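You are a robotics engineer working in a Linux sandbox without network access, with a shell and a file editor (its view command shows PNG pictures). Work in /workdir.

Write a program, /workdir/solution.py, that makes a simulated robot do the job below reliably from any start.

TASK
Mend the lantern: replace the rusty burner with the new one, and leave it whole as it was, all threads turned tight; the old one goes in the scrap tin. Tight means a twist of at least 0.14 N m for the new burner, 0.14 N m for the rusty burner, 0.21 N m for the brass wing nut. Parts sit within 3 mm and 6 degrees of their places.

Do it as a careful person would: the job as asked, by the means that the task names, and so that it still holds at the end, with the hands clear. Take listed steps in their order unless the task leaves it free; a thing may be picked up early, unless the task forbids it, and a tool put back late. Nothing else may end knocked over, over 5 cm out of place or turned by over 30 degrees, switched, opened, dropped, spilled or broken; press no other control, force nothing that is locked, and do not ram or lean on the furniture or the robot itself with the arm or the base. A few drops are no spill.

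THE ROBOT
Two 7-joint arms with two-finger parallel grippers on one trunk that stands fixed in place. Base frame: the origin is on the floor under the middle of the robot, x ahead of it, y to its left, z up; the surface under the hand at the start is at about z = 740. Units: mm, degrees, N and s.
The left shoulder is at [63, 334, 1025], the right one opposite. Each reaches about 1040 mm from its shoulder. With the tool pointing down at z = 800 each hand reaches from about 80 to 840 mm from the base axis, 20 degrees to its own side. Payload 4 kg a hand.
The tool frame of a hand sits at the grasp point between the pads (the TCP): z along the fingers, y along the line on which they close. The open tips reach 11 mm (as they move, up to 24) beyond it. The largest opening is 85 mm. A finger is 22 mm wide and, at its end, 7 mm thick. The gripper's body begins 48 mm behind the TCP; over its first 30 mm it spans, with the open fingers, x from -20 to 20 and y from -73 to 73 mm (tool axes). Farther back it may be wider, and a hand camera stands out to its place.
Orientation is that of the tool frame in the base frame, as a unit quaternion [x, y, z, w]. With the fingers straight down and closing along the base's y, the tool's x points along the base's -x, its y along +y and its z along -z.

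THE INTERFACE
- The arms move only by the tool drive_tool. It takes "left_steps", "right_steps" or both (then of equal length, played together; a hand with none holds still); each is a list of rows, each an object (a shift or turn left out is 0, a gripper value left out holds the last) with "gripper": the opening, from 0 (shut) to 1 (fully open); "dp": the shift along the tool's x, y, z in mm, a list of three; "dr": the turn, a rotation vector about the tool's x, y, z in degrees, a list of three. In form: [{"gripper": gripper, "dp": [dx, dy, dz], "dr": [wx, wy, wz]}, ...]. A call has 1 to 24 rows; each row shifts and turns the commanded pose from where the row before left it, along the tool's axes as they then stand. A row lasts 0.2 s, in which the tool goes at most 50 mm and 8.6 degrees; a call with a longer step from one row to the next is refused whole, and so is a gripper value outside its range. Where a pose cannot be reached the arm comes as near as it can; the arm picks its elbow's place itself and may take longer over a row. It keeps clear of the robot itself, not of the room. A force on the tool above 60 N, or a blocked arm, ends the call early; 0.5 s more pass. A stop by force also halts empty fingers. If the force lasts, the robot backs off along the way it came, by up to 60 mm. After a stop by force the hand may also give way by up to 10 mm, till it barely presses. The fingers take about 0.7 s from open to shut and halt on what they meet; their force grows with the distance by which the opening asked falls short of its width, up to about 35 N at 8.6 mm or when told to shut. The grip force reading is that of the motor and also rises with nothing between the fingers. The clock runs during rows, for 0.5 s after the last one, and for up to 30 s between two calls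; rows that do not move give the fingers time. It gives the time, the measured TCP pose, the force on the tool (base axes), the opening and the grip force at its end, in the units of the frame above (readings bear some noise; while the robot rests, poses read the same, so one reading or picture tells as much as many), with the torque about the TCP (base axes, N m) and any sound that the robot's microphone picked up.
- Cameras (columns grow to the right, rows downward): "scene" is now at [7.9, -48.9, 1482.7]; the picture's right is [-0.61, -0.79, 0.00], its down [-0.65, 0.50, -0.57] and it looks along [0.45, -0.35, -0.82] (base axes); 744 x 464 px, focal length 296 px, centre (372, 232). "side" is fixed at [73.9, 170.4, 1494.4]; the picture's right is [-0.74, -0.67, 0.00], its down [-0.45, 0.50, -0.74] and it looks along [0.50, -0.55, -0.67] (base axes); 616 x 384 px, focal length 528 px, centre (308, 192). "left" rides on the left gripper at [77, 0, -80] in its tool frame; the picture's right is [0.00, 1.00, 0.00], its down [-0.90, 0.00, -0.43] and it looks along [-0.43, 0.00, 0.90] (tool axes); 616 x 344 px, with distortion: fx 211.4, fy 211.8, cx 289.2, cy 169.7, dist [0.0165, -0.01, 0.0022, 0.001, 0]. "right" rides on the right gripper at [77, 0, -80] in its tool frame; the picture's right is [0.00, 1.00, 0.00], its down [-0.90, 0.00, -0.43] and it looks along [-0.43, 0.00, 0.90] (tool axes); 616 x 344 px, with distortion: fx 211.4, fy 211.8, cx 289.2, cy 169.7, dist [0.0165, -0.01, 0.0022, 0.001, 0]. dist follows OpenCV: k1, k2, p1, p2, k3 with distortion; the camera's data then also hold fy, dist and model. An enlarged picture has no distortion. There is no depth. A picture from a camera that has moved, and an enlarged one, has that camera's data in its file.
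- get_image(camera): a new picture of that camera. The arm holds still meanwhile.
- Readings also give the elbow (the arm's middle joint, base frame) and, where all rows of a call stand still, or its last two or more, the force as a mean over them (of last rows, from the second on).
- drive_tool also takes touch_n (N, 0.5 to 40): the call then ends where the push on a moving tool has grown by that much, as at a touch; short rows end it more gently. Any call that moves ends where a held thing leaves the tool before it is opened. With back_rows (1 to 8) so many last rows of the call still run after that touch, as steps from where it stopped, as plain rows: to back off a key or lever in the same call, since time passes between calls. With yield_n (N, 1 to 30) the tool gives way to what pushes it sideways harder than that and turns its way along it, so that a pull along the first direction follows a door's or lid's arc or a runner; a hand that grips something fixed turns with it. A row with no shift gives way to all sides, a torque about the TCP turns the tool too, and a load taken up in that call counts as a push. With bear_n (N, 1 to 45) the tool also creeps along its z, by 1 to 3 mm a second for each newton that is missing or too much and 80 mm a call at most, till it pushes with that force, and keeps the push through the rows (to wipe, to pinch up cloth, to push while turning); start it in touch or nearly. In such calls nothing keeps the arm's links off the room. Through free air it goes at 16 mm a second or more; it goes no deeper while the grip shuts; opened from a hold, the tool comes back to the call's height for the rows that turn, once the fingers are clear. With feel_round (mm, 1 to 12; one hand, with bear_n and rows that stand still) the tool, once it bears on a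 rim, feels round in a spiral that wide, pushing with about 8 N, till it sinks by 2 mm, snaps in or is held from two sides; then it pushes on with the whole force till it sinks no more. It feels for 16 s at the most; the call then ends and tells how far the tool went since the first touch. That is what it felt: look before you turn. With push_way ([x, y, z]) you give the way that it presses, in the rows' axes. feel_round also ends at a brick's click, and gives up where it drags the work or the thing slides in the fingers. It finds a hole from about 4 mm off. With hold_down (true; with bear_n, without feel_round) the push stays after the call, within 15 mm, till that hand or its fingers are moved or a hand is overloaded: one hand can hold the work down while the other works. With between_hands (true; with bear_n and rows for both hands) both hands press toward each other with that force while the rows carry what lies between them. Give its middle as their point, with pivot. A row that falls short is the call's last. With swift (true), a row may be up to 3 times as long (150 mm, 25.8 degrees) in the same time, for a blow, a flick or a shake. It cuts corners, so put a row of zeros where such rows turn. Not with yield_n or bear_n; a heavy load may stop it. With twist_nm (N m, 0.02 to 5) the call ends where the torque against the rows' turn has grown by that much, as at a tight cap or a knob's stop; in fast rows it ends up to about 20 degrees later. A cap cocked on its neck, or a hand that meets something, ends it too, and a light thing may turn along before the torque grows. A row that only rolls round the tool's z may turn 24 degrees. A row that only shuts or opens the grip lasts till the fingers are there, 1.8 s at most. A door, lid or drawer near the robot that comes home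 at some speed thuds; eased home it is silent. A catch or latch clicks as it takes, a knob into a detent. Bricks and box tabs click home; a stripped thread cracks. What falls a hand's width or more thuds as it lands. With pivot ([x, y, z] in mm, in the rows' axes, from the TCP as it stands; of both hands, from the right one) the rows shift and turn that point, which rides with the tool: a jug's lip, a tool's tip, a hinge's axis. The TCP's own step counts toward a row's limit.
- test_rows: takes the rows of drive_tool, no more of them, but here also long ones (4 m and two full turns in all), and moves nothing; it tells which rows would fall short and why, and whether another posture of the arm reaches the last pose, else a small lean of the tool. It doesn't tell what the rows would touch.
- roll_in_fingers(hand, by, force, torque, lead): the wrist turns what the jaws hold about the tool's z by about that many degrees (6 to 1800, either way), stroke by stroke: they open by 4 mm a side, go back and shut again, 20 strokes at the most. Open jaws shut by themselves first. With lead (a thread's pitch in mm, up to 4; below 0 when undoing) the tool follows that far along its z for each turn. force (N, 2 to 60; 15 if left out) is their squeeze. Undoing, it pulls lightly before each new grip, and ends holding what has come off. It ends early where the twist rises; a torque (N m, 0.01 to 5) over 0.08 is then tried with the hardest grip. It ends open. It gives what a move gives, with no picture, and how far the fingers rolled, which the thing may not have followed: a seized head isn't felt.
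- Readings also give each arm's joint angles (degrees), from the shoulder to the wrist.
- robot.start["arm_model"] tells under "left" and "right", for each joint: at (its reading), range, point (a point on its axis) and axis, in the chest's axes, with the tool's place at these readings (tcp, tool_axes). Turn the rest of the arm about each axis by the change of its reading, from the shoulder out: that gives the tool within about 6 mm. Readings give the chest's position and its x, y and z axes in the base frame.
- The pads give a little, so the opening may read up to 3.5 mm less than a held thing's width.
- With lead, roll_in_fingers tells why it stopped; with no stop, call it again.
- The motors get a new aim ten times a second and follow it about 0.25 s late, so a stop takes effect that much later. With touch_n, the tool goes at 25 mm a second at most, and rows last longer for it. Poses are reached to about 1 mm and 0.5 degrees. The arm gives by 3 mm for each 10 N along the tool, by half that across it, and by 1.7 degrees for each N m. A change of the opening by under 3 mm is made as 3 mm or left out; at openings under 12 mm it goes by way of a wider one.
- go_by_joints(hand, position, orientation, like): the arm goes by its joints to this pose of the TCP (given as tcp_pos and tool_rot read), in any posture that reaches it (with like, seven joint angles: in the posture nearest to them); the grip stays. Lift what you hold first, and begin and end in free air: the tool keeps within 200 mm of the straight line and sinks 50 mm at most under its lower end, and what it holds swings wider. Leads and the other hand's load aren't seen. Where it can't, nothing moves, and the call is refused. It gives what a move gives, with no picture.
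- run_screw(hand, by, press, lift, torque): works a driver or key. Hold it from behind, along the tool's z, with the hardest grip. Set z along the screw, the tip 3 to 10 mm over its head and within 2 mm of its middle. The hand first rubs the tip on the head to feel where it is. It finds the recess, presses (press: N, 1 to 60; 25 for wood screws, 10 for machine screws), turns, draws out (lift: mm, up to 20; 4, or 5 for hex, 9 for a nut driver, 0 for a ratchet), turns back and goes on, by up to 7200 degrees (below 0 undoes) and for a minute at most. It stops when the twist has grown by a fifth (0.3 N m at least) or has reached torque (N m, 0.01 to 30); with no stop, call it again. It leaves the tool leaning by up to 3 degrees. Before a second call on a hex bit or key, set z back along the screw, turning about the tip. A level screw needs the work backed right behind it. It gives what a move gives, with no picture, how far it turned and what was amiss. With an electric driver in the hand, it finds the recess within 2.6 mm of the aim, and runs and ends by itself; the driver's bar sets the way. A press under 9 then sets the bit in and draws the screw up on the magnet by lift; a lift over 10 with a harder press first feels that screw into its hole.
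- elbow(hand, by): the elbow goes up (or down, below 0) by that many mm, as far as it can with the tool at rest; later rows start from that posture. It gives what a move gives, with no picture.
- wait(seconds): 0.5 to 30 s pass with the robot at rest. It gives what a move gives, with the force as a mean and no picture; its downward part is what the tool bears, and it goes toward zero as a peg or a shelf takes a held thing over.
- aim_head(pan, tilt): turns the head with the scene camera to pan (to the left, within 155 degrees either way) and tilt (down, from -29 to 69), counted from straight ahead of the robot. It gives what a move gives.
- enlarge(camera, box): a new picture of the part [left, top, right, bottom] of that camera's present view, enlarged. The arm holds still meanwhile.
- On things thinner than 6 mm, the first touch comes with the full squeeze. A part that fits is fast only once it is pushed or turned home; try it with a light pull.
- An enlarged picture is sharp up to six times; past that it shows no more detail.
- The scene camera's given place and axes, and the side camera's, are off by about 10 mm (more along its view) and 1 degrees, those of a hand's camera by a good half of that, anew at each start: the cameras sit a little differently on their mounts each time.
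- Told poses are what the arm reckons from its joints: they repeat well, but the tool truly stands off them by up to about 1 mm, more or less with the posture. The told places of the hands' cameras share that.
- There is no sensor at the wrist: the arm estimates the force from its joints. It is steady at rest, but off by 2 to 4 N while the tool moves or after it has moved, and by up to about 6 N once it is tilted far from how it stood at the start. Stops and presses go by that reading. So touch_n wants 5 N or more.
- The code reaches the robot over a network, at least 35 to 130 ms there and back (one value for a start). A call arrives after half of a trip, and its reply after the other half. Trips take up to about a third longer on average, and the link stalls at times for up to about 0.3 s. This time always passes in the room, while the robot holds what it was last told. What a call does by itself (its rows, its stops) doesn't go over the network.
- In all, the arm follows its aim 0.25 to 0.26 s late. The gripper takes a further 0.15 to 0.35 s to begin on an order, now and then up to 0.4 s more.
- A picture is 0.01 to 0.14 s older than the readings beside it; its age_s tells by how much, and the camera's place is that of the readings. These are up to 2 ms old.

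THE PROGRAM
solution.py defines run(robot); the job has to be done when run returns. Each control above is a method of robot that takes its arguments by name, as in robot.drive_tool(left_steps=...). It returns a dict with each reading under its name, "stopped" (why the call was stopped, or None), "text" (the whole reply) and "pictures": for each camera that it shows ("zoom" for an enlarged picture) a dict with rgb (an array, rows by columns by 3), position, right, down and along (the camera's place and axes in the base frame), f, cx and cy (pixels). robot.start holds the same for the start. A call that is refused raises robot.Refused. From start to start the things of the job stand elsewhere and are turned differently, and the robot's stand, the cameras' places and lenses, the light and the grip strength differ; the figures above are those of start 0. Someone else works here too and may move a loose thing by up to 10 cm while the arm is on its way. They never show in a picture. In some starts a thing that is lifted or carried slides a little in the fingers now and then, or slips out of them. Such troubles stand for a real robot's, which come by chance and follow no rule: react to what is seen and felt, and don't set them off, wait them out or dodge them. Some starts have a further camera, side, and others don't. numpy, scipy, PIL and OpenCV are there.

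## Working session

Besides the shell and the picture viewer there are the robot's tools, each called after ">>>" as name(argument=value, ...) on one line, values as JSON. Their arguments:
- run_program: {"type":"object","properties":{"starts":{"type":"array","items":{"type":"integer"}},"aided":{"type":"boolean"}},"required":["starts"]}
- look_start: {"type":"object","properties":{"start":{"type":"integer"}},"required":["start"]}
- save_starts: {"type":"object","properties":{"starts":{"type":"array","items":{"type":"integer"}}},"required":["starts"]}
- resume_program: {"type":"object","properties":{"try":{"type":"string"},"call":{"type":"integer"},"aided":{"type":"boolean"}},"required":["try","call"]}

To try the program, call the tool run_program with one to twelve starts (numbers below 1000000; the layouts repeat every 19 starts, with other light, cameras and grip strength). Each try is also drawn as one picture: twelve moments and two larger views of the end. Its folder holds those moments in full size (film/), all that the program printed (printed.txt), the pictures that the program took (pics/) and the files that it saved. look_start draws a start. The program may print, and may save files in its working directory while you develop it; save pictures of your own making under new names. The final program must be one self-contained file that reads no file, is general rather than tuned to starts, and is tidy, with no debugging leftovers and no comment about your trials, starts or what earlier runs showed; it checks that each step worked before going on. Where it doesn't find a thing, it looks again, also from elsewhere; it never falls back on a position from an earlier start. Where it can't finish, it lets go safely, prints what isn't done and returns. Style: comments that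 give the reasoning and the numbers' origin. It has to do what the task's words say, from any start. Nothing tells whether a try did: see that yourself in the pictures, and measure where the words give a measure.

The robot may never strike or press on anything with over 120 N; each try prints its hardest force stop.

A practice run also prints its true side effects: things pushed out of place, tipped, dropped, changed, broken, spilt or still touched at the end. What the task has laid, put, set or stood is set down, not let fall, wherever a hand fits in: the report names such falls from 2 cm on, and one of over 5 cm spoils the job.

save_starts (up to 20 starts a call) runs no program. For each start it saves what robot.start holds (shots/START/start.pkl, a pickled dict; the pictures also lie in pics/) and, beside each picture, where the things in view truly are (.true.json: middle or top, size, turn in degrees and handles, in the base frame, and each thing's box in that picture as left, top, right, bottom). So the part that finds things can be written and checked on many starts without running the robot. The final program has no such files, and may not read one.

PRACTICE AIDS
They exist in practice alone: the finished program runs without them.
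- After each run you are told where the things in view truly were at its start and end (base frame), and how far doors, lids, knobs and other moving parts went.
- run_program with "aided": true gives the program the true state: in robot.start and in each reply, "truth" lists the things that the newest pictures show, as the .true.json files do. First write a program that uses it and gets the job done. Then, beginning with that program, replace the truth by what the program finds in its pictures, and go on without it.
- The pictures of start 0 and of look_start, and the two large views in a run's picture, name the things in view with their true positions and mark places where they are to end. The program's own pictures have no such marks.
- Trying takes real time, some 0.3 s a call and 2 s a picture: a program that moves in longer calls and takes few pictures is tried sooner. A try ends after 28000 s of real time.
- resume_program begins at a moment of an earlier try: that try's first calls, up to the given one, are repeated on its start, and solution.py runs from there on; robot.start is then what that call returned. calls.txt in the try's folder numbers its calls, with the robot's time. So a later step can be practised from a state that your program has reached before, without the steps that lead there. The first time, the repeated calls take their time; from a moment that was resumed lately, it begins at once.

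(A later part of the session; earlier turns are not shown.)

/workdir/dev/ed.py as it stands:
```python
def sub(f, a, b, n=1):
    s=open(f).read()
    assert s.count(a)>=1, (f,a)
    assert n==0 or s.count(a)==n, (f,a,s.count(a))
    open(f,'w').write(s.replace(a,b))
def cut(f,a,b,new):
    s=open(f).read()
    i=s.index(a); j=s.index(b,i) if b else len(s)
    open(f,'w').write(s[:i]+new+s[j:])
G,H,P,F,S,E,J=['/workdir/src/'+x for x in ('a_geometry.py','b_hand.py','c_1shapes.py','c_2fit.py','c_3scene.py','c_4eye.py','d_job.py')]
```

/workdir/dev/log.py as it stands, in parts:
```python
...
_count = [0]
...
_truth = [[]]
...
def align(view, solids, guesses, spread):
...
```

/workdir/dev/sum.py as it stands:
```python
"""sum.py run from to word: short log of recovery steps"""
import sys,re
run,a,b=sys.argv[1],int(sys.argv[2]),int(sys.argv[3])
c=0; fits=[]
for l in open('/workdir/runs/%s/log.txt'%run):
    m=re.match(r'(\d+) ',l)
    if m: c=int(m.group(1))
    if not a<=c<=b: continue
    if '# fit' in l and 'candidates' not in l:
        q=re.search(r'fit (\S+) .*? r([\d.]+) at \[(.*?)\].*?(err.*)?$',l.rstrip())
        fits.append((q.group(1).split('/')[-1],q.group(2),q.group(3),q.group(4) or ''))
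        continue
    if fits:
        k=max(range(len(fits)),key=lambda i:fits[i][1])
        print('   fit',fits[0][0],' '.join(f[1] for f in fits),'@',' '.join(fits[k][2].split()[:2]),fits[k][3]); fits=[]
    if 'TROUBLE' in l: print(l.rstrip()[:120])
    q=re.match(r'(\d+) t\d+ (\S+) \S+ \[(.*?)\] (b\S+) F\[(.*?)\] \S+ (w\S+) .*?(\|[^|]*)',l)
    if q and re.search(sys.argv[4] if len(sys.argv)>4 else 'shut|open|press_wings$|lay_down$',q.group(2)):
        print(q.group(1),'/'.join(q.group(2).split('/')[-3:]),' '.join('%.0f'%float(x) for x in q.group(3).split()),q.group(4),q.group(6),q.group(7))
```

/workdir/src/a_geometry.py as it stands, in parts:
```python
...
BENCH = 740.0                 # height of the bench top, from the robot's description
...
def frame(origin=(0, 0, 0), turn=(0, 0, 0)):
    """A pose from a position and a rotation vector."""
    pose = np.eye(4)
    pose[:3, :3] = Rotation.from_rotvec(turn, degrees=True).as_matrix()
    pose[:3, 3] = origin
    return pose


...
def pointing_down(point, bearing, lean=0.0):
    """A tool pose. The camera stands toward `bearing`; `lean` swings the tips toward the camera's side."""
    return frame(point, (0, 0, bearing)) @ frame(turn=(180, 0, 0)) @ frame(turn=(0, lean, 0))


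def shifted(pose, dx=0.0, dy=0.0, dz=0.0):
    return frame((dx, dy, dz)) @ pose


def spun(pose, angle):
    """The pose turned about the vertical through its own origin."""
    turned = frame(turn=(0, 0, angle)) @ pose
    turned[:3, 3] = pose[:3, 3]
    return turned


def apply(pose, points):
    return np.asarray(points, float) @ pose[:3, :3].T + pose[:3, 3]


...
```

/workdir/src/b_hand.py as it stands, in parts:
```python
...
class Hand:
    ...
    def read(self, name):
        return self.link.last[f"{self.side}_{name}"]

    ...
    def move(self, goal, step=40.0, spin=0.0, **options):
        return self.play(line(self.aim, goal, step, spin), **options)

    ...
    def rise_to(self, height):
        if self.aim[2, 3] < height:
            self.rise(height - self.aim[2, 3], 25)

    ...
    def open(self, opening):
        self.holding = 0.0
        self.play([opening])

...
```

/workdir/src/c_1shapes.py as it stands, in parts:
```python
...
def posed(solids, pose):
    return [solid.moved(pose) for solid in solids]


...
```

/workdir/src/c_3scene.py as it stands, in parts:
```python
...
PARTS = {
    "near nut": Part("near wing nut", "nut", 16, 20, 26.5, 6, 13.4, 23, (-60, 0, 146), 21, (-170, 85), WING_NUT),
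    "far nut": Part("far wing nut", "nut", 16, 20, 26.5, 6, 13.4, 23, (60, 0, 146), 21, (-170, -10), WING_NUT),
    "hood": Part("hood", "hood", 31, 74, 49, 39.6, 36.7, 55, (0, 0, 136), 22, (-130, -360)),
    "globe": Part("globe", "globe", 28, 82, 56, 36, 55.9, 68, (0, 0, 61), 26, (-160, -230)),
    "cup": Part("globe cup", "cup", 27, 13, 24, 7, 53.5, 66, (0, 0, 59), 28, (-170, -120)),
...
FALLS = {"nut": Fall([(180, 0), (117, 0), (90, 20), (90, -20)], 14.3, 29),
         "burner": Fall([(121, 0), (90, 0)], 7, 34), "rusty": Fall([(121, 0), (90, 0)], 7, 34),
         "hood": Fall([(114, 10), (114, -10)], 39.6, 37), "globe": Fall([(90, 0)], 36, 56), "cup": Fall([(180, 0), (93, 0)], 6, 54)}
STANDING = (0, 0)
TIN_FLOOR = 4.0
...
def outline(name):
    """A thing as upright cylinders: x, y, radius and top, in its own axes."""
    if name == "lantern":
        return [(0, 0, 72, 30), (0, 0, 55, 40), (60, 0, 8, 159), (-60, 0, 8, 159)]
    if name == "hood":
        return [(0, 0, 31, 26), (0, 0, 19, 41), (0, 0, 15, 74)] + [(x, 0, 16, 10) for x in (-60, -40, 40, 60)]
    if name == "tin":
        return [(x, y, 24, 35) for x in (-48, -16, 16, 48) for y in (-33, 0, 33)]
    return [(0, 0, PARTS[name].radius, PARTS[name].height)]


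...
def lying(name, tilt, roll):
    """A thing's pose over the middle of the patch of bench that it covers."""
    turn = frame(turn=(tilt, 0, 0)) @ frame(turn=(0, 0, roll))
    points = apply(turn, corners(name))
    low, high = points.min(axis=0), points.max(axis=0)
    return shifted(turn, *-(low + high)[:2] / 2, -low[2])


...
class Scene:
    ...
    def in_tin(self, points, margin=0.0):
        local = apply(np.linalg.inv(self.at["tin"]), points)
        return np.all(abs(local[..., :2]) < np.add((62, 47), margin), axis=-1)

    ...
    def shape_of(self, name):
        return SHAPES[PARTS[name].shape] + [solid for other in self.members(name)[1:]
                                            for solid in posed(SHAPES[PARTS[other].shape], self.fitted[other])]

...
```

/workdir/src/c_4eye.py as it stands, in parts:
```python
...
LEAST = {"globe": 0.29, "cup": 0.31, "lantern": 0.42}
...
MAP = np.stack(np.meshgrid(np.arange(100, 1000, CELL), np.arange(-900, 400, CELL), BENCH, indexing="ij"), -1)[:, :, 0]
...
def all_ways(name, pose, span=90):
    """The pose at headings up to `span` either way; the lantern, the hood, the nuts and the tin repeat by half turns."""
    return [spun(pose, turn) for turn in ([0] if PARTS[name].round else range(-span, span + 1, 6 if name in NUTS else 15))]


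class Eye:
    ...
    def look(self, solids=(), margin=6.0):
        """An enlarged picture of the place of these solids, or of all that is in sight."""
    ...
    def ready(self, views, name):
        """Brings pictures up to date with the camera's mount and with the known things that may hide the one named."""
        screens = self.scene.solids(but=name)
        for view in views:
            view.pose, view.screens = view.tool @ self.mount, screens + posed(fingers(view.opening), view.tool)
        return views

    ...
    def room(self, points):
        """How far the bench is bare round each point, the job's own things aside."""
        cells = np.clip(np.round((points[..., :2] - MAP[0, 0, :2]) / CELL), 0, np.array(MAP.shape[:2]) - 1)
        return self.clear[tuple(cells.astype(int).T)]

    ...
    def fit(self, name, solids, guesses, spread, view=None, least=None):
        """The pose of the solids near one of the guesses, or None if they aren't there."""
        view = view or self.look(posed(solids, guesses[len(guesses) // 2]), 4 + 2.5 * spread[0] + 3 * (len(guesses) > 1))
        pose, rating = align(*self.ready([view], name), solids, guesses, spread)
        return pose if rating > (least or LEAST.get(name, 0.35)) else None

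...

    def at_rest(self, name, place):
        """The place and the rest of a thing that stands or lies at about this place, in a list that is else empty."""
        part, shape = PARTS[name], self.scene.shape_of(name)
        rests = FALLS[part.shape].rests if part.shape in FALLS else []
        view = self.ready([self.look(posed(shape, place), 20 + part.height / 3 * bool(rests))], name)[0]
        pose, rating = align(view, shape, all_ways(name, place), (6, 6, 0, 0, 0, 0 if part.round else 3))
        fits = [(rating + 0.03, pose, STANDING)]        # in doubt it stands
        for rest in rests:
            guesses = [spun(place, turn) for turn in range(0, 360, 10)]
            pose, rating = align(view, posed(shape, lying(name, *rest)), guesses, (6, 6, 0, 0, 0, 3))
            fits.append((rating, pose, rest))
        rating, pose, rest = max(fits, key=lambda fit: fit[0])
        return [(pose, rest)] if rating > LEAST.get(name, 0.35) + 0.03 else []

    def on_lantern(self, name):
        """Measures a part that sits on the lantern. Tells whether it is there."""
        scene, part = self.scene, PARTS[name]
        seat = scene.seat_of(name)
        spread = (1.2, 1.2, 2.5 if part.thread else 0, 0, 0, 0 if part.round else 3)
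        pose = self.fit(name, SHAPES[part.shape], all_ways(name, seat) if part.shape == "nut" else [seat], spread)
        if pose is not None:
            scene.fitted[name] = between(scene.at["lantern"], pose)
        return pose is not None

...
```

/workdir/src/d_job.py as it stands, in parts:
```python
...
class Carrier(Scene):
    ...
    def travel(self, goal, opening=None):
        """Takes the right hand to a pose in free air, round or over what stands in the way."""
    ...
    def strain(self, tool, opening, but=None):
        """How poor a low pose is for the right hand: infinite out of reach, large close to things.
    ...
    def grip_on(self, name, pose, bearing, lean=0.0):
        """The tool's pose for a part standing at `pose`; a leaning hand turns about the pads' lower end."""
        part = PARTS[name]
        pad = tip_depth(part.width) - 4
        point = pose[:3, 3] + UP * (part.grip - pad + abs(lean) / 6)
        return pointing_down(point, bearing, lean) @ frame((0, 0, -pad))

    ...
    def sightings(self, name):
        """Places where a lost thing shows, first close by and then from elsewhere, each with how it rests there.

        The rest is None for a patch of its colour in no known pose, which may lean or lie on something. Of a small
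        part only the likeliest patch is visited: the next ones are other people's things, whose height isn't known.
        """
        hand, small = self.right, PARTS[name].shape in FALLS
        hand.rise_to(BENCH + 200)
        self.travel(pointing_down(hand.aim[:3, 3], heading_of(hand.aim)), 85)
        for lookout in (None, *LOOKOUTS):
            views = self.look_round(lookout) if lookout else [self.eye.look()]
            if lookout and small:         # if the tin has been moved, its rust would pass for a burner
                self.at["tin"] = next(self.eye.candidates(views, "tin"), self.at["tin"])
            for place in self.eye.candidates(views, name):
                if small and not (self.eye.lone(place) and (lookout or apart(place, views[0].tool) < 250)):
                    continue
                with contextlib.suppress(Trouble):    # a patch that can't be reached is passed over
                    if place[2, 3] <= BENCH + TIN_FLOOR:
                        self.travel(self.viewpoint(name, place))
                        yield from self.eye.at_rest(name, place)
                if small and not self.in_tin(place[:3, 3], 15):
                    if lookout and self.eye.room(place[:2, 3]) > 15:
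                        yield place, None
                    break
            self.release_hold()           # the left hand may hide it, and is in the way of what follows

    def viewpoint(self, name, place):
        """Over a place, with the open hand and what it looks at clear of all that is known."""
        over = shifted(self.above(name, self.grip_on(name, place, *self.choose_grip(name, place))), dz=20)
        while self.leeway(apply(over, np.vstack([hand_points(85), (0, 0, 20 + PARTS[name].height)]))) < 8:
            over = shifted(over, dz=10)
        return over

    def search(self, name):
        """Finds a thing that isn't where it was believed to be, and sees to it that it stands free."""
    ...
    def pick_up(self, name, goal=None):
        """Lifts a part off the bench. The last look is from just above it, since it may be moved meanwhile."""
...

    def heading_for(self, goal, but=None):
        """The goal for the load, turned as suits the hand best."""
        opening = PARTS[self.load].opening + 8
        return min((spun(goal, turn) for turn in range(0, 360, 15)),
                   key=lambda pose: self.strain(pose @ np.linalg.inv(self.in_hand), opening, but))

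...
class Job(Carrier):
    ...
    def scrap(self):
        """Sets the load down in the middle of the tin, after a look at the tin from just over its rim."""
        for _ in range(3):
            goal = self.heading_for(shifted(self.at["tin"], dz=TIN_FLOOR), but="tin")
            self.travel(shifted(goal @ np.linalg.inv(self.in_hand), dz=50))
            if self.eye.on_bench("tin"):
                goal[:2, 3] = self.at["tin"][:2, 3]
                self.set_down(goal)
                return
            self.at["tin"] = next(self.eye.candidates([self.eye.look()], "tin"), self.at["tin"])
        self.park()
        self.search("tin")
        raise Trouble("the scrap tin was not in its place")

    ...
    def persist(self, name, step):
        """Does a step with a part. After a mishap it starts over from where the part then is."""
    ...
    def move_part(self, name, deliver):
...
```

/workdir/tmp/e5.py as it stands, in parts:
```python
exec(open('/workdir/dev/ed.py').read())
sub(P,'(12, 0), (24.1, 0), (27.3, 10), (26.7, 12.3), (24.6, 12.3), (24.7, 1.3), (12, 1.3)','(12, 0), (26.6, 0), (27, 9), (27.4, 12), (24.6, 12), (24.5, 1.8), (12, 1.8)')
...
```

View /workdir/tmp/a.png

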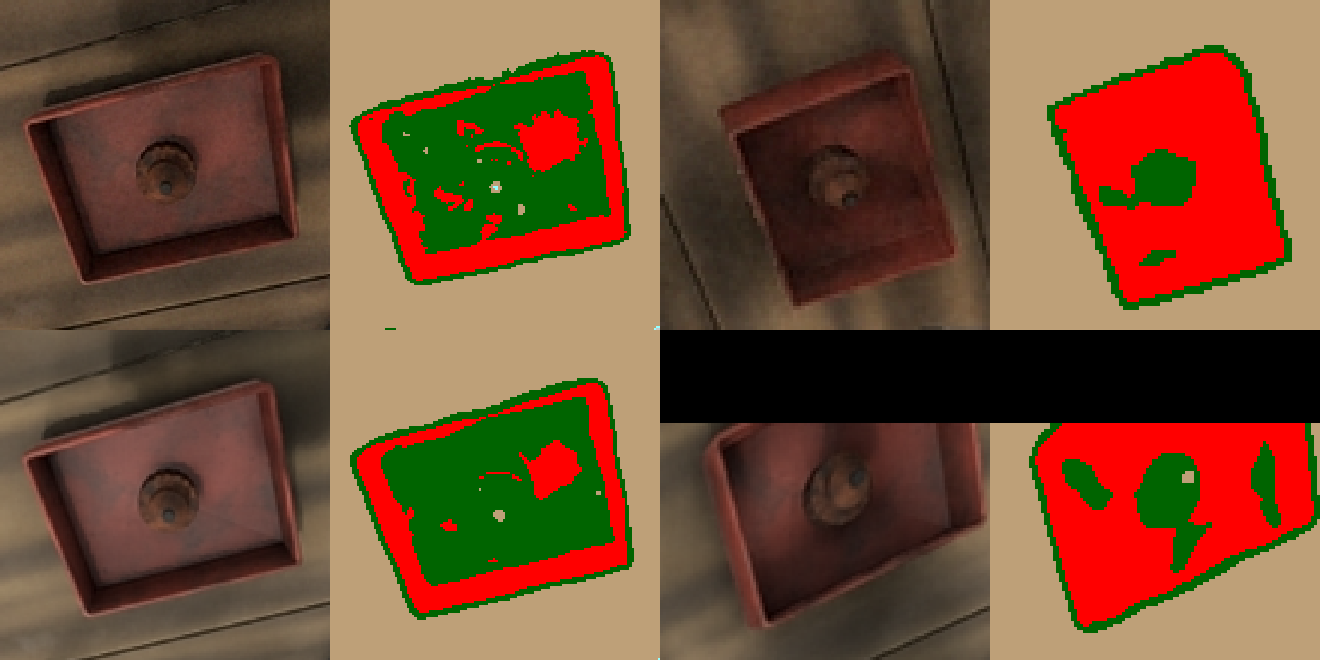

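```bash
cd /workdir && python - <<'E'
exec(open('dev/ed.py').read())
sub(S,'''    if name == "tin":
        return [(x, y, 24, 35) for x in (-48, -16, 16, 48) for y in (-33, 0, 33)]
''','''    if name == "tin":                     # its walls, taken as thick outward, so that no grip goes round one
        return [(x, y, 8, 35) for x in range(-70, 71, 10) for y in range(-55, 56, 10) if abs(x) == 70 or abs(y) == 55]
''')
sub(E,'''        for _ in range(3):
            best = np.unravel_index''','''        if shape == "rusty":              # the tin's own rust would pass for it
            worth[:, self.scene.in_tin(MAP, 15)] = 0
        for _ in range(3):
            best = np.unravel_index''')
cut(E,'    def at_rest(self','    def on_lantern','''    def at_rest(self, name, *places):
        """The place and the rest of a thing that stands or lies near one of these places, in a list that is else empty."""
        part, shape = PARTS[name], self.scene.shape_of(name)
        rests = FALLS[part.shape].rests if part.shape in FALLS else []
        view = self.look([solid for place in places for solid in posed(shape, place)], 20 + part.height / 3 * bool(rests))
        guesses = [guess for place in places for guess in all_ways(name, place)]
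        pose, rating = align(*self.ready([view], name), shape, guesses, (6, 6, 0, 0, 0, 0 if part.round else 3))
        fits = [(rating + 0.03, pose, STANDING)]        # in doubt it stands
        for rest in rests:
            guesses = [spun(place, turn) for place in places for turn in range(0, 360, 10)]
            pose, rating = align(view, posed(shape, lying(name, *rest)), guesses, (6, 6, 0, 0, 0, 3))
            fits.append((rating, pose, rest))
        rating, pose, rest = max(fits, key=lambda fit: fit[0])
        return [(pose, rest)] if rating > LEAST.get(name, 0.35) + 0.03 else []

''')
sub(J,'''                if small and not self.in_tin(place[:3, 3], 15):
                    if lookout and self.eye.room(place[:2, 3]) > 15:
                        yield place, None
                    break
''','''                if small:
                    if lookout and self.eye.room(place[:2, 3]) > 15:
                        yield place, None
                    break
            if name == "rusty":           # in the tin only its outline tells
                floor = shifted(self.at["tin"], dz=TIN_FLOOR)
                self.travel(self.viewpoint(name, floor))
                yield from self.eye.at_rest(name, *(floor @ frame((x, y, 0)) for x in (-30, 0, 30) for y in (-15, 15)))
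''')
sub(J,'''    def heading_for(self, goal, but=None):''','''    def heading_for(self, goal):''')
sub(J,'''self.strain(pose @ np.linalg.inv(self.in_hand), opening, but))''','''self.strain(pose @ np.linalg.inv(self.in_hand), opening))''')
sub(J,''', dz=TIN_FLOOR), but="tin")''',''', dz=TIN_FLOOR))''')
E
python dev/sum.py 056_start88 571 860 2>/dev/null | cut -c1-190 | head -90
```

```text
   # TROUBLE refit/put_on/travel: ('the part slipped out of the fingers',)
572 recover/let_go/open 426 -95 889 b37 w22.7 |nut 420 -89 750 y20 t0 
   fit on_lantern 0.15 @ 486.5 -127.1 err 66.5 -38.1 h66.2 (t0 z740)
   fit at_rest 0.60 0.26 0.28 0.20 0.23 @ 418.6 -88.4 err -1.4 0.6 h0.6 (t0 z740)
   fit on_bench 0.53 @ 543.9 -144.3 err -0.1 0.7 h-1.1 (t0 z740)
   fit on_bench 0.53 @ 543.9 -144.3 err -0.1 0.7 h-1.1 (t0 z740)
   fit on_bench 0.51 @ 545.1 -145.9 err 0.1 1.1 h-0.4 (t0 z740)
   fit on_bench 0.58 @ 418.9 -88.5 err -1.1 0.5 h0.2 (t0 z740)
691 pick_up/close_on/shut 411 -91 773 b21 w3.2 |nut 422 -87 750 y21 t1 
692 pick_up/close_on/open 411 -91 772 b21 w22.7 |nut 422 -87 750 y21 t0 
   fit on_bench 0.57 @ 421.5 -86.9 err -0.5 0.1 h-0.3 (t0 z740)
698 pick_up/close_on/shut 414 -89 773 b21 w3.2 |nut 425 -85 750 y21 t0 
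699 pick_up/close_on/open 414 -89 773 b21 w22.7 |nut 425 -85 750 y21 t0 
   fit on_bench 0.55 @ 424.4 -85.1 err -0.6 -0.1 h-0.2 (t0 z740)
705 pick_up/close_on/shut 416 -87 773 b21 w3.2 |nut 427 -84 750 y21 t0 
706 pick_up/close_on/open 416 -87 772 b21 w22.7 |nut 427 -83 750 y21 t0 
   fit on_bench 0.56 @ 426.3 -83.4 err -0.7 -0.4 h0.2 (t0 z740)
712 pick_up/close_on/shut 419 -85 773 b21 w3.2 |nut 430 -81 750 y21 t0 
713 pick_up/close_on/open 419 -86 773 b21 w22.7 |nut 430 -81 750 y21 t0 
   fit on_bench 0.56 @ 429.4 -81.4 err -0.6 -0.4 h0.1 (t0 z740)
719 pick_up/close_on/shut 422 -84 772 b21 w3.2 |nut 434 -79 750 y21 t0 
720 pick_up/close_on/open 422 -84 772 b21 w22.7 |nut 434 -79 750 y21 t0 
   fit on_bench 0.54 @ 433.2 -79.1 err -0.8 -0.1 h0.0 (t0 z740)
726 pick_up/close_on/shut 426 -81 773 b21 w3.2 |nut 438 -76 750 y21 t1 
727 pick_up/close_on/open 426 -81 772 b21 w22.7 |nut 438 -76 750 y21 t0 
   # TROUBLE pick_up: ('could not grip the near wing nut',)
729 recover/let_go/open 425 -82 797 b21 w22.7 |nut 438 -76 750 y21 t0 
   fit on_bench 0.53 @ 545.0 -145.7 err -0.0 1.3 h-0.4 (t0 z740)
   fit on_bench 0.51 @ 436.9 -76.0 err -1.1 -0.0 h0.3 (t0 z740)
739 pick_up/close_on/shut 429 -80 773 b22 w3.2 |nut 440 -76 750 y21 t0 
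740 pick_up/close_on/open 429 -79 773 b22 w22.7 |nut 440 -75 750 y21 t0 
   fit on_bench 0.55 @ 439.0 -75.3 err -1.0 -0.3 h0.2 (t0 z740)
746 pick_up/close_on/shut 431 -78 773 b22 w3.2 |nut 442 -73 751 y22 t10 
747 pick_up/close_on/open 432 -78 774 b22 w22.7 |nut 443 -73 750 y22 t0 
   fit on_bench 0.54 @ 442.5 -73.1 err -0.5 -0.1 h-0.2 (t0 z740)
753 pick_up/close_on/shut 435 -76 773 b22 w3.2 |nut 446 -71 750 y22 t6 
754 pick_up/close_on/open 435 -75 772 b22 w22.7 |nut 446 -71 750 y22 t0 
   fit on_bench 0.53 @ 445.2 -70.8 err -0.8 0.2 h-0.0 (t0 z740)
760 pick_up/close_on/shut 438 -74 773 b22 w3.2 |nut 448 -70 750 y22 t0 
761 pick_up/close_on/open 438 -74 773 b22 w22.7 |nut 449 -70 750 y22 t0 
   fit on_bench 0.54 @ 447.6 -69.7 err -1.4 0.3 h0.0 (t0 z740)
767 pick_up/close_on/shut 440 -73 773 b22 w3.2 |nut 452 -68 750 y22 t2 
768 pick_up/close_on/open 440 -73 773 b22 w22.7 |nut 453 -68 750 y22 t0 
   fit on_bench 0.56 @ 452.1 -68.6 err -0.9 -0.6 h0.1 (t0 z740)
774 pick_up/close_on/shut 445 -71 773 b23 w3.2 |nut 456 -66 750 y23 t1 
775 pick_up/close_on/open 445 -71 773 b23 w22.7 |nut 456 -66 750 y23 t0 
   # TROUBLE pick_up: ('could not grip the near wing nut',)
777 recover/let_go/open 444 -72 796 b22 w22.7 |nut 456 -66 750 y23 t0 
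   fit on_bench 0.54 @ 545.1 -146.2 err 0.1 0.8 h-0.4 (t0 z740)
   fit on_bench 0.54 @ 454.6 -65.6 err -1.4 0.4 h-0.4 (t0 z740)
787 pick_up/close_on/shut 446 -68 773 b23 w3.2 |nut 457 -63 750 y23 t0 
788 pick_up/close_on/open 447 -68 772 b23 w22.7 |nut 458 -63 750 y23 t0 
   fit on_bench 0.45 @ 457.0 -62.9 err -1.0 0.1 h-0.9 (t0 z740)
794 pick_up/close_on/shut 449 -65 773 b23 w3.2 |nut 460 -61 750 y23 t1 
795 pick_up/close_on/open 449 -65 773 b23 w22.7 |nut 460 -61 750 y23 t0 
   fit on_bench 0.32 @ 458.7 -60.5 err -1.3 0.5 h-0.4 (t0 z740)
   fit at_rest 0.57 0.27 0.26 0.25 0.26 @ 458.7 -60.2 err -1.3 0.8 h-0.6 (t0 z740)
   fit on_bench 0.57 @ 459.0 -60.4 err -1.0 0.6 h-0.4 (t0 z740)
847 pick_up/close_on/shut 452 -64 769 b23 w14.1 |nut 460 -61 750 y23 t0 
   # TROUBLE refit/put_on: ('the near wing nut is held askew',)
   fit in_hand 0.55 @ 369.1 -61.0 err -0.9 0.0 h-0.4 (t0 z757)
854 set_down/let_go/open 363 -58 769 b-14 w27.5 |nut 372 -60 750 y-15 t0 
   fit on_bench 0.58 @ 371.1 -60.0 err -0.9 0.0 h0.1 (t0 z740)
857 recover/let_go/open 363 -58 796 b-14 w27.5 |nut 372 -60 750 y-15 t0 
```

```bash
cd /workdir && python - <<'E'
exec(open('dev/ed.py').read())
sub(J,"(part.grip - pad + abs(lean) / 6)","(part.grip - pad + abs(lean) / 12)")
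E
cat > dev/seq.py <<'E'
import sys,re
run,a,b=sys.argv[1],int(sys.argv[2]),int(sys.argv[3])
out=[];c=0
for l in open(f'/workdir/runs/{run}/log.txt'):
    m=re.match(r'(\d+) (?:t\d+ )?(\S*)',l)
    if m:
        c=int(m.group(1))
        if not a<=c<=b: continue
        p=[x for x in m.group(2).split('/') if x not in('travel','arrive','lift_elbow','shut','open','let_go','rise_to','ease_off','search','tend')]
        k=p[-1] if p else m.group(2)
        t=re.search(r'\|(\w+ \d+ -?\d+ \d+ y\S+ t\S+)',l)
        if out and out[-1][0]==k: out[-1][2]=c
        else: out.append([k,c,c,''])
        if t and k in('turn_over','lay_down','fetch','press_wings'): out[-1][3]=t.group(1)
    elif 'TROUBLE' in l and a<=c<=b: out.append(['!'+l.split("(")[1][1:30],c,c,''])
print('; '.join('%s %d+%d%s'%(k,i,j-i+1,t and ' ['+t+']') for k,i,j,t in out))
E
python dev/seq.py 056_start88 571 691; echo; python dev/seq.py 056_start90 392 640; echo; python dev/seq.py 056_start84 129 480
```

```text
put_on 571+1; !the part slipped out of the f 571+1; recover 572+1; clear_of 573+1; hover 574+2; on_lantern 576+1; sightings 577+3; release_hold 580+8; look_round 588+69; sightings 657+13; at_rest 670+1; hover 671+4; on_bench 675+1; hold_down 676+3; on_bench 679+1; hold_down 680+5; on_bench 685+1; pick_up 686+2; on_bench 688+1; close_on 689+3

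put_on 392+1; !the part slipped out of the f 392+1; recover 393+1; clear_of 394+1; hover 395+2; on_lantern 397+1; sightings 398+3; release_hold 401+8; look_round 409+40; sightings 449+34; at_rest 483+1; fetch 484+7 [nut 454 -112 750 y135 t0]; look_round 491+9; fetch 500+34 [nut 370 -160 750 y-15 t0]; look_round 534+9; sightings 543+30; at_rest 573+1; hover 574+3; on_bench 577+1; hold_down 578+3; on_bench 581+1; hold_down 582+4; on_bench 586+1; pick_up 587+21; on_bench 608+1; close_on 609+3; pick_up 612+1; !the near wing nut is held ask 612+1; set_down 613+3; in_hand 616+1; set_down 617+4; on_bench 621+1; recover 622+1; clear_of 623+1; hover 624+11; on_bench 635+1; pick_up 636+2; on_bench 638+1; close_on 639+2

set_down 129+1; !the part slipped out of the f 129+1; recover 130+1; clear_of 131+1; hover 132+2; on_lantern 134+1; sightings 135+3; release_hold 138+8; look_round 146+30; sightings 176+1; at_rest 177+1; fetch 178+7 [nut 458 -119 747 y-56 t90]; look_round 185+9; fetch 194+34 [nut 462 -114 747 y-58 t90]; look_round 228+18; sightings 246+18; at_rest 264+1; fetch 265+26 [nut 467 -110 747 y-51 t90]; look_round 291+14; fetch 305+33 [nut 393 -60 783 y-178 t90]; lay_down 338+2 [nut 391 -60 747 y-178 t90]; sightings 340+4; at_rest 344+1; press_wings 345+2 [nut 393 -57 746 y-175 t117]; sightings 347+4; at_rest 351+1; turn_over 352+6 [nut 629 -299 773 y-90 t116]; lay_down 358+2 [nut 629 -299 746 y-90 t117]; sightings 360+4; at_rest 364+1; turn_over 365+18 [nut 478 -300 777 y-88 t20]; lay_down 383+2 [nut 482 -300 750 y-88 t0]; sightings 385+7; at_rest 392+1; pick_up 393+2; on_bench 395+1; close_on 396+3; pick_up 399+1; set_down 400+1; in_hand 401+1; set_down 402+4; on_bench 406+1; hover 407+2; on_bench 409+1; hold_down 410+3; on_bench 413+1; hold_down 414+4; on_bench 418+1; on_lantern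 419+1; close_on 420+3; turn 423+1; stroke_back 424+1; turn 425+1; stroke_back 426+1; turn 427+1; stroke_back 428+1; turn 429+1; stroke_back 430+1; turn 431+1; stroke_back 432+1; turn 433+1; stroke_back 434+1; turn 435+1; stroke_back 436+1; turn 437+1; stroke_back 438+1; turn 439+1; stroke_back 440+1; turn 441+1; stroke_back 442+1; turn 443+1; stroke_back 444+1; turn 445+1; comes_free 446+2; stroke_back 448+1; turn 449+1; comes_free 450+1; unscrew 451+2; set_down 453+3; in_hand 456+1; set_down 457+4; on_bench 461+1; hover 462+2; on_bench 464+1; on_lantern 465+1; close_on 466+3; take_off 469+1; set_down 471+1; !the part slipped out of the f 471+1; recover 472+1; clear_of 473+1; hover 474+2; on_lantern 476+1; hover 477+2; on_bench 479+1; on_lantern 480+1
```

```bash
cd /workdir && awk '$1>=266 && $1<=273' runs/056_start85/log.txt | cut -c1-120; cat > tmp/c4.py <<'E'
import os
rng = np.random.default_rng(int.from_bytes(os.urandom(4), 'little'))
def where(tn):
    self.eye.look()
    c = [t for t in _truth[0] if tn in t['name'] and 'centre' in t]
    return (c[0]['centre'], c[0]['yaw'], c[0]['tilt']) if c else None
for i, (x, y, lean) in enumerate([(0, 0, 0), (38, 22, 0), (0, 0, 50), (-25, 10, 50), (20, -15, -45), (0, 72, 0), (-40, -25, 0)]):
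    if not self.load:
        self.pick_up('rusty')
    hand.rise_to(BENCH + 130)
    p = apply(self.at['tin'], (x, y, 100))
    start = pointing_down(p, rng.uniform(-30, 0) + 60 * (lean > 0), lean)
    self.travel(shifted(start, dz=30))
    hand.move(shifted(start, dz=-20 * (not lean)))
    self.load = None
    hand.open(60)
    hand.rise_to(BENCH + 170)
    t = where('rusty')
    c0 = _count[0]
    self.search('rusty')
    self.persist('rusty', lambda: self.move_part('rusty', self.scrap))
    print(i, t, '->', where('rusty'), where('tin'), 'calls', c0, _count[0])
E
```

```text
266 t535 take_off/unscrew R2 [542.2 -143.8 833.8] b38 F[2 -0 -1] Tz-0.09 w33.7 J-33,28,55,-6 e-326,1321 L31 |tank 542 -1
267 t537 take_off/unscrew/lift_elbow Relbow [542.0 -143.8 833.1] b38 F[1 1 -0] Tz-0.11 w33.7 J-18,15,52,4 e-285,1336 L31
268 t538 scrap/travel R5 [548.1 -190.1 864.4] b28 F[1 1 -0] Tz-0.06 w33.7 J-16,12,55,3 e-309,1354 L31 |burner 548 -191 8
269 t541 scrap/travel R11 [576.2 -398.8 821.4] b-14 F[0 0 0] Tz-0.12 w33.7 J-4,3,50,-9 e-387,1335 L32 |burner 576 -400 8
270 scrap/on_bench PIC
271 t542 scrap/set_down/travel R2 [576.1 -398.4 823.2] b-14 F[-0 1 -0] Tz-0.04 w33.7 J-4,3,50,-9 e-387,1336 L31 |burner 
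273 t545 scrap/set_down/travel R2 [575.8 -398.2 787.0] b-14 F[0 0 -0] Tz-0.04 w21.6 J-4,4,45,-9 e-389,1318 L31 |burner 5
```

```bash
cd /workdir && python dev/mk.py real runs/056_start85 270 tmp/c4.py
```

```text
(no output)
```

>>> resume_program(try="056_start85", call=270, aided=true)

```text
start 85: the program ran to its end; ended at 1158 s after 449 calls; force stops 0; side effects: scrap tin was pushed out of place; picture: runs/057_start85/film.png
truly, at the start (base frame, mm): lantern tank middle [641.0, -156.0, 820.0], turned -130.0 degrees; globe cup middle [641.0, -156.0, 805.0], turned -130.0 degrees; glass globe middle [641.0, -156.0, 842.0], turned -130.0 degrees; lantern hood middle [641.0, -156.0, 913.0], turned -130.0 degrees; new burner middle [500.0, 49.0, 759.0], turned -82.0 degrees; brass wing nut middle [680.0, -111.0, 896.0], turned -130.0 degrees; brass wing nut middle [602.0, -202.0, 896.0], turned -130.0 degrees; rusty burner middle [641.0, -156.0, 802.0], turned -130.0 degrees; scrap tin top [575.0, -400.0, 744.0], turned -90.0 degrees; fork bracket middle [510.0, 342.0, 802.0], turned -90.0 degrees; fork bracket middle [585.0, 342.0, 802.0], turned -90.0 degrees; scrap tin middle [575.0, -400.0, 757.0], turned -90.0 degrees
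truly, at the end (base frame, mm): lantern tank middle [542.0, -144.0, 820.0], turned 165.0 degrees; globe cup middle [371.0, -261.0, 746.0], turned -178.0 degrees; glass globe middle [379.0, -370.0, 781.0], turned -163.0 degrees; lantern hood middle [410.0, -500.0, 777.0], turned 165.0 degrees; new burner middle [460.0, -290.0, 759.0], turned -82.0 degrees; brass wing nut middle [370.0, -160.0, 750.0], turned 165.0 degrees; brass wing nut middle [370.0, -60.0, 750.0], turned 120.0 degrees; rusty burner middle [509.0, -393.0, 768.0], turned -58.0 degrees; scrap tin top [487.0, -343.0, 765.0], turned -93.0 degrees; scrap tin middle [487.0, -347.0, 778.0], turned -93.0 degrees; fork bracket middle [510.0, 342.0, 802.0], turned -90.0 degrees; lantern leaflet middle [787.0, -512.0, 873.0], turned -95.0 degrees; fork bracket middle [585.0, 342.0, 802.0], turned -90.0 degrees
0 ([575.0, -400.0, 763.0], -21.0, 0) -> ([575.0, -400.0, 763.0], -21.0, 0) ([575.0, -400.0, 757.0], -90.0, 0) calls 276 299
! 719 the rusty burner is not to be found
EXC Stuck('the rusty burner is not to be found') at call 719
```

```bash
cd /workdir && ls && python dev/seq.py 057_start85 299 720 | head -150
```

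```text
dev
pics
runs
shots
solution.py
src
src_old1
src_old2
src_old3
src_old4
src_old5
src_old6
start0
tab.py
tmp
where 299+1; pick_up 300+2; on_bench 302+1; close_on 303+3; pick_up 306+1; rise_to 307+1; travel 308+1;  309+1; open 310+1; rise_to 311+1; where 312+1; sightings 313+4; at_rest 317+1; release_hold 318+8; fetch 326+8 [burner 600 -570 817 y-68 t1]; lay_down 334+3 [burner 599 -569 763 y-70 t0]; sightings 337+4; at_rest 341+1; sightings 342+6; at_rest 348+1; look_round 349+26; sightings 375+12; at_rest 387+1; look_round 388+30; sightings 418+1; at_rest 419+1; look_round 420+30; sightings 450+3; at_rest 453+1; look_round 454+30; sightings 484+1; at_rest 485+1; fetch 486+8 [burner 509 -390 818 y-42 t1]; lay_down 494+2 [burner 509 -393 768 y-58 t19]; sightings 496+4; at_rest 500+1; sightings 501+1; at_rest 502+1; look_round 503+28; sightings 531+14; at_rest 545+1; look_round 546+22; sightings 568+14; at_rest 582+1; look_round 583+30; sightings 613+1; at_rest 614+1; look_round 615+31; sightings 646+3; at_rest 649+1; look_round 650+22; sightings 672+14; at_rest 686+1; look_round 687+30; sightings 717+2; at_rest 719+1; !the rusty burner is not to be 719+1
```

```bash
cd /workdir && cat tmp/c4.py && wc -l src/* && cat dev/mk.py
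```

```text
import os
rng = np.random.default_rng(int.from_bytes(os.urandom(4), 'little'))
def where(tn):
    self.eye.look()
    c = [t for t in _truth[0] if tn in t['name'] and 'centre' in t]
    return (c[0]['centre'], c[0]['yaw'], c[0]['tilt']) if c else None
for i, (x, y, lean) in enumerate([(0, 0, 0), (38, 22, 0), (0, 0, 50), (-25, 10, 50), (20, -15, -45), (0, 72, 0), (-40, -25, 0)]):
    if not self.load:
        self.pick_up('rusty')
    hand.rise_to(BENCH + 130)
    p = apply(self.at['tin'], (x, y, 100))
    start = pointing_down(p, rng.uniform(-30, 0) + 60 * (lean > 0), lean)
    self.travel(shifted(start, dz=30))
    hand.move(shifted(start, dz=-20 * (not lean)))
    self.load = None
    hand.open(60)
    hand.rise_to(BENCH + 170)
    t = where('rusty')
    c0 = _count[0]
    self.search('rusty')
    self.persist('rusty', lambda: self.move_part('rusty', self.scrap))
    print(i, t, '->', where('rusty'), where('tin'), 'calls', c0, _count[0])
  113 src/a_geometry.py
  187 src/b_hand.py
   82 src/c_1shapes.py
  172 src/c_2fit.py
  183 src/c_3scene.py
  256 src/c_4eye.py
  848 src/d_job.py
 1841 total
"""mk.py real|final [try call codefile]"""
import sys,pickle,base64,zlib,glob
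mode=sys.argv[1]
R=lambda f:open('/workdir/'+f).read()
s=''.join(open(f).read() for f in sorted(glob.glob('/workdir/src/*.py')))
if len(sys.argv)>2:
    shots=[d for d in pickle.load(open('/workdir/'+sys.argv[2]+'/shots.pkl','rb')) if d['call']<=int(sys.argv[3])]
    d=shots[-1]; st={k:d.get(k) for k in ('at','fitted','load','in_hand','hold','mount','more')}
    st['more']['eye.clear']=st['more']['eye.clear'].round().astype('int16')
    s+='''

import pickle, base64, zlib
def run(robot):
    st = pickle.loads(zlib.decompress(base64.b64decode(%r)))
    lens = dict(st['more'].pop('eye.lens'), rgb=np.zeros(st['more'].pop('size'), np.uint8))
    robot.start.setdefault('pictures', {})['right'] = lens
    self = Job(robot)
    self.at, self.fitted, self.load, self.in_hand, self.hold = st['at'], st['fitted'], st['load'], st['in_hand'], st['hold']
    self.eye.mount = st['mount']
    for k, v in st['more'].items(): setattr(self.eye if k.startswith('eye.') else self, k.split('.')[-1], v)
    self.right.holding = self.right.width * (self.load is not None)
    _count[0] = %d
    hand = self.right
''' % (base64.b64encode(zlib.compress(pickle.dumps(st))).decode(),int(sys.argv[3]))+''.join('    '+l+'\n' for l in open(sys.argv[4]).read().split('\n'))
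import os
if mode!='final': s+='\n\nINJECT, SEED, WEIGHT = %s, %s, %s\n'%(os.environ.get('INJ',0),os.environ.get('SEED',0),os.environ.get('W','{}'))+R('dev/log.py')
open('/workdir/solution.py','w').write(s)
compile(s,'solution.py','exec')
```

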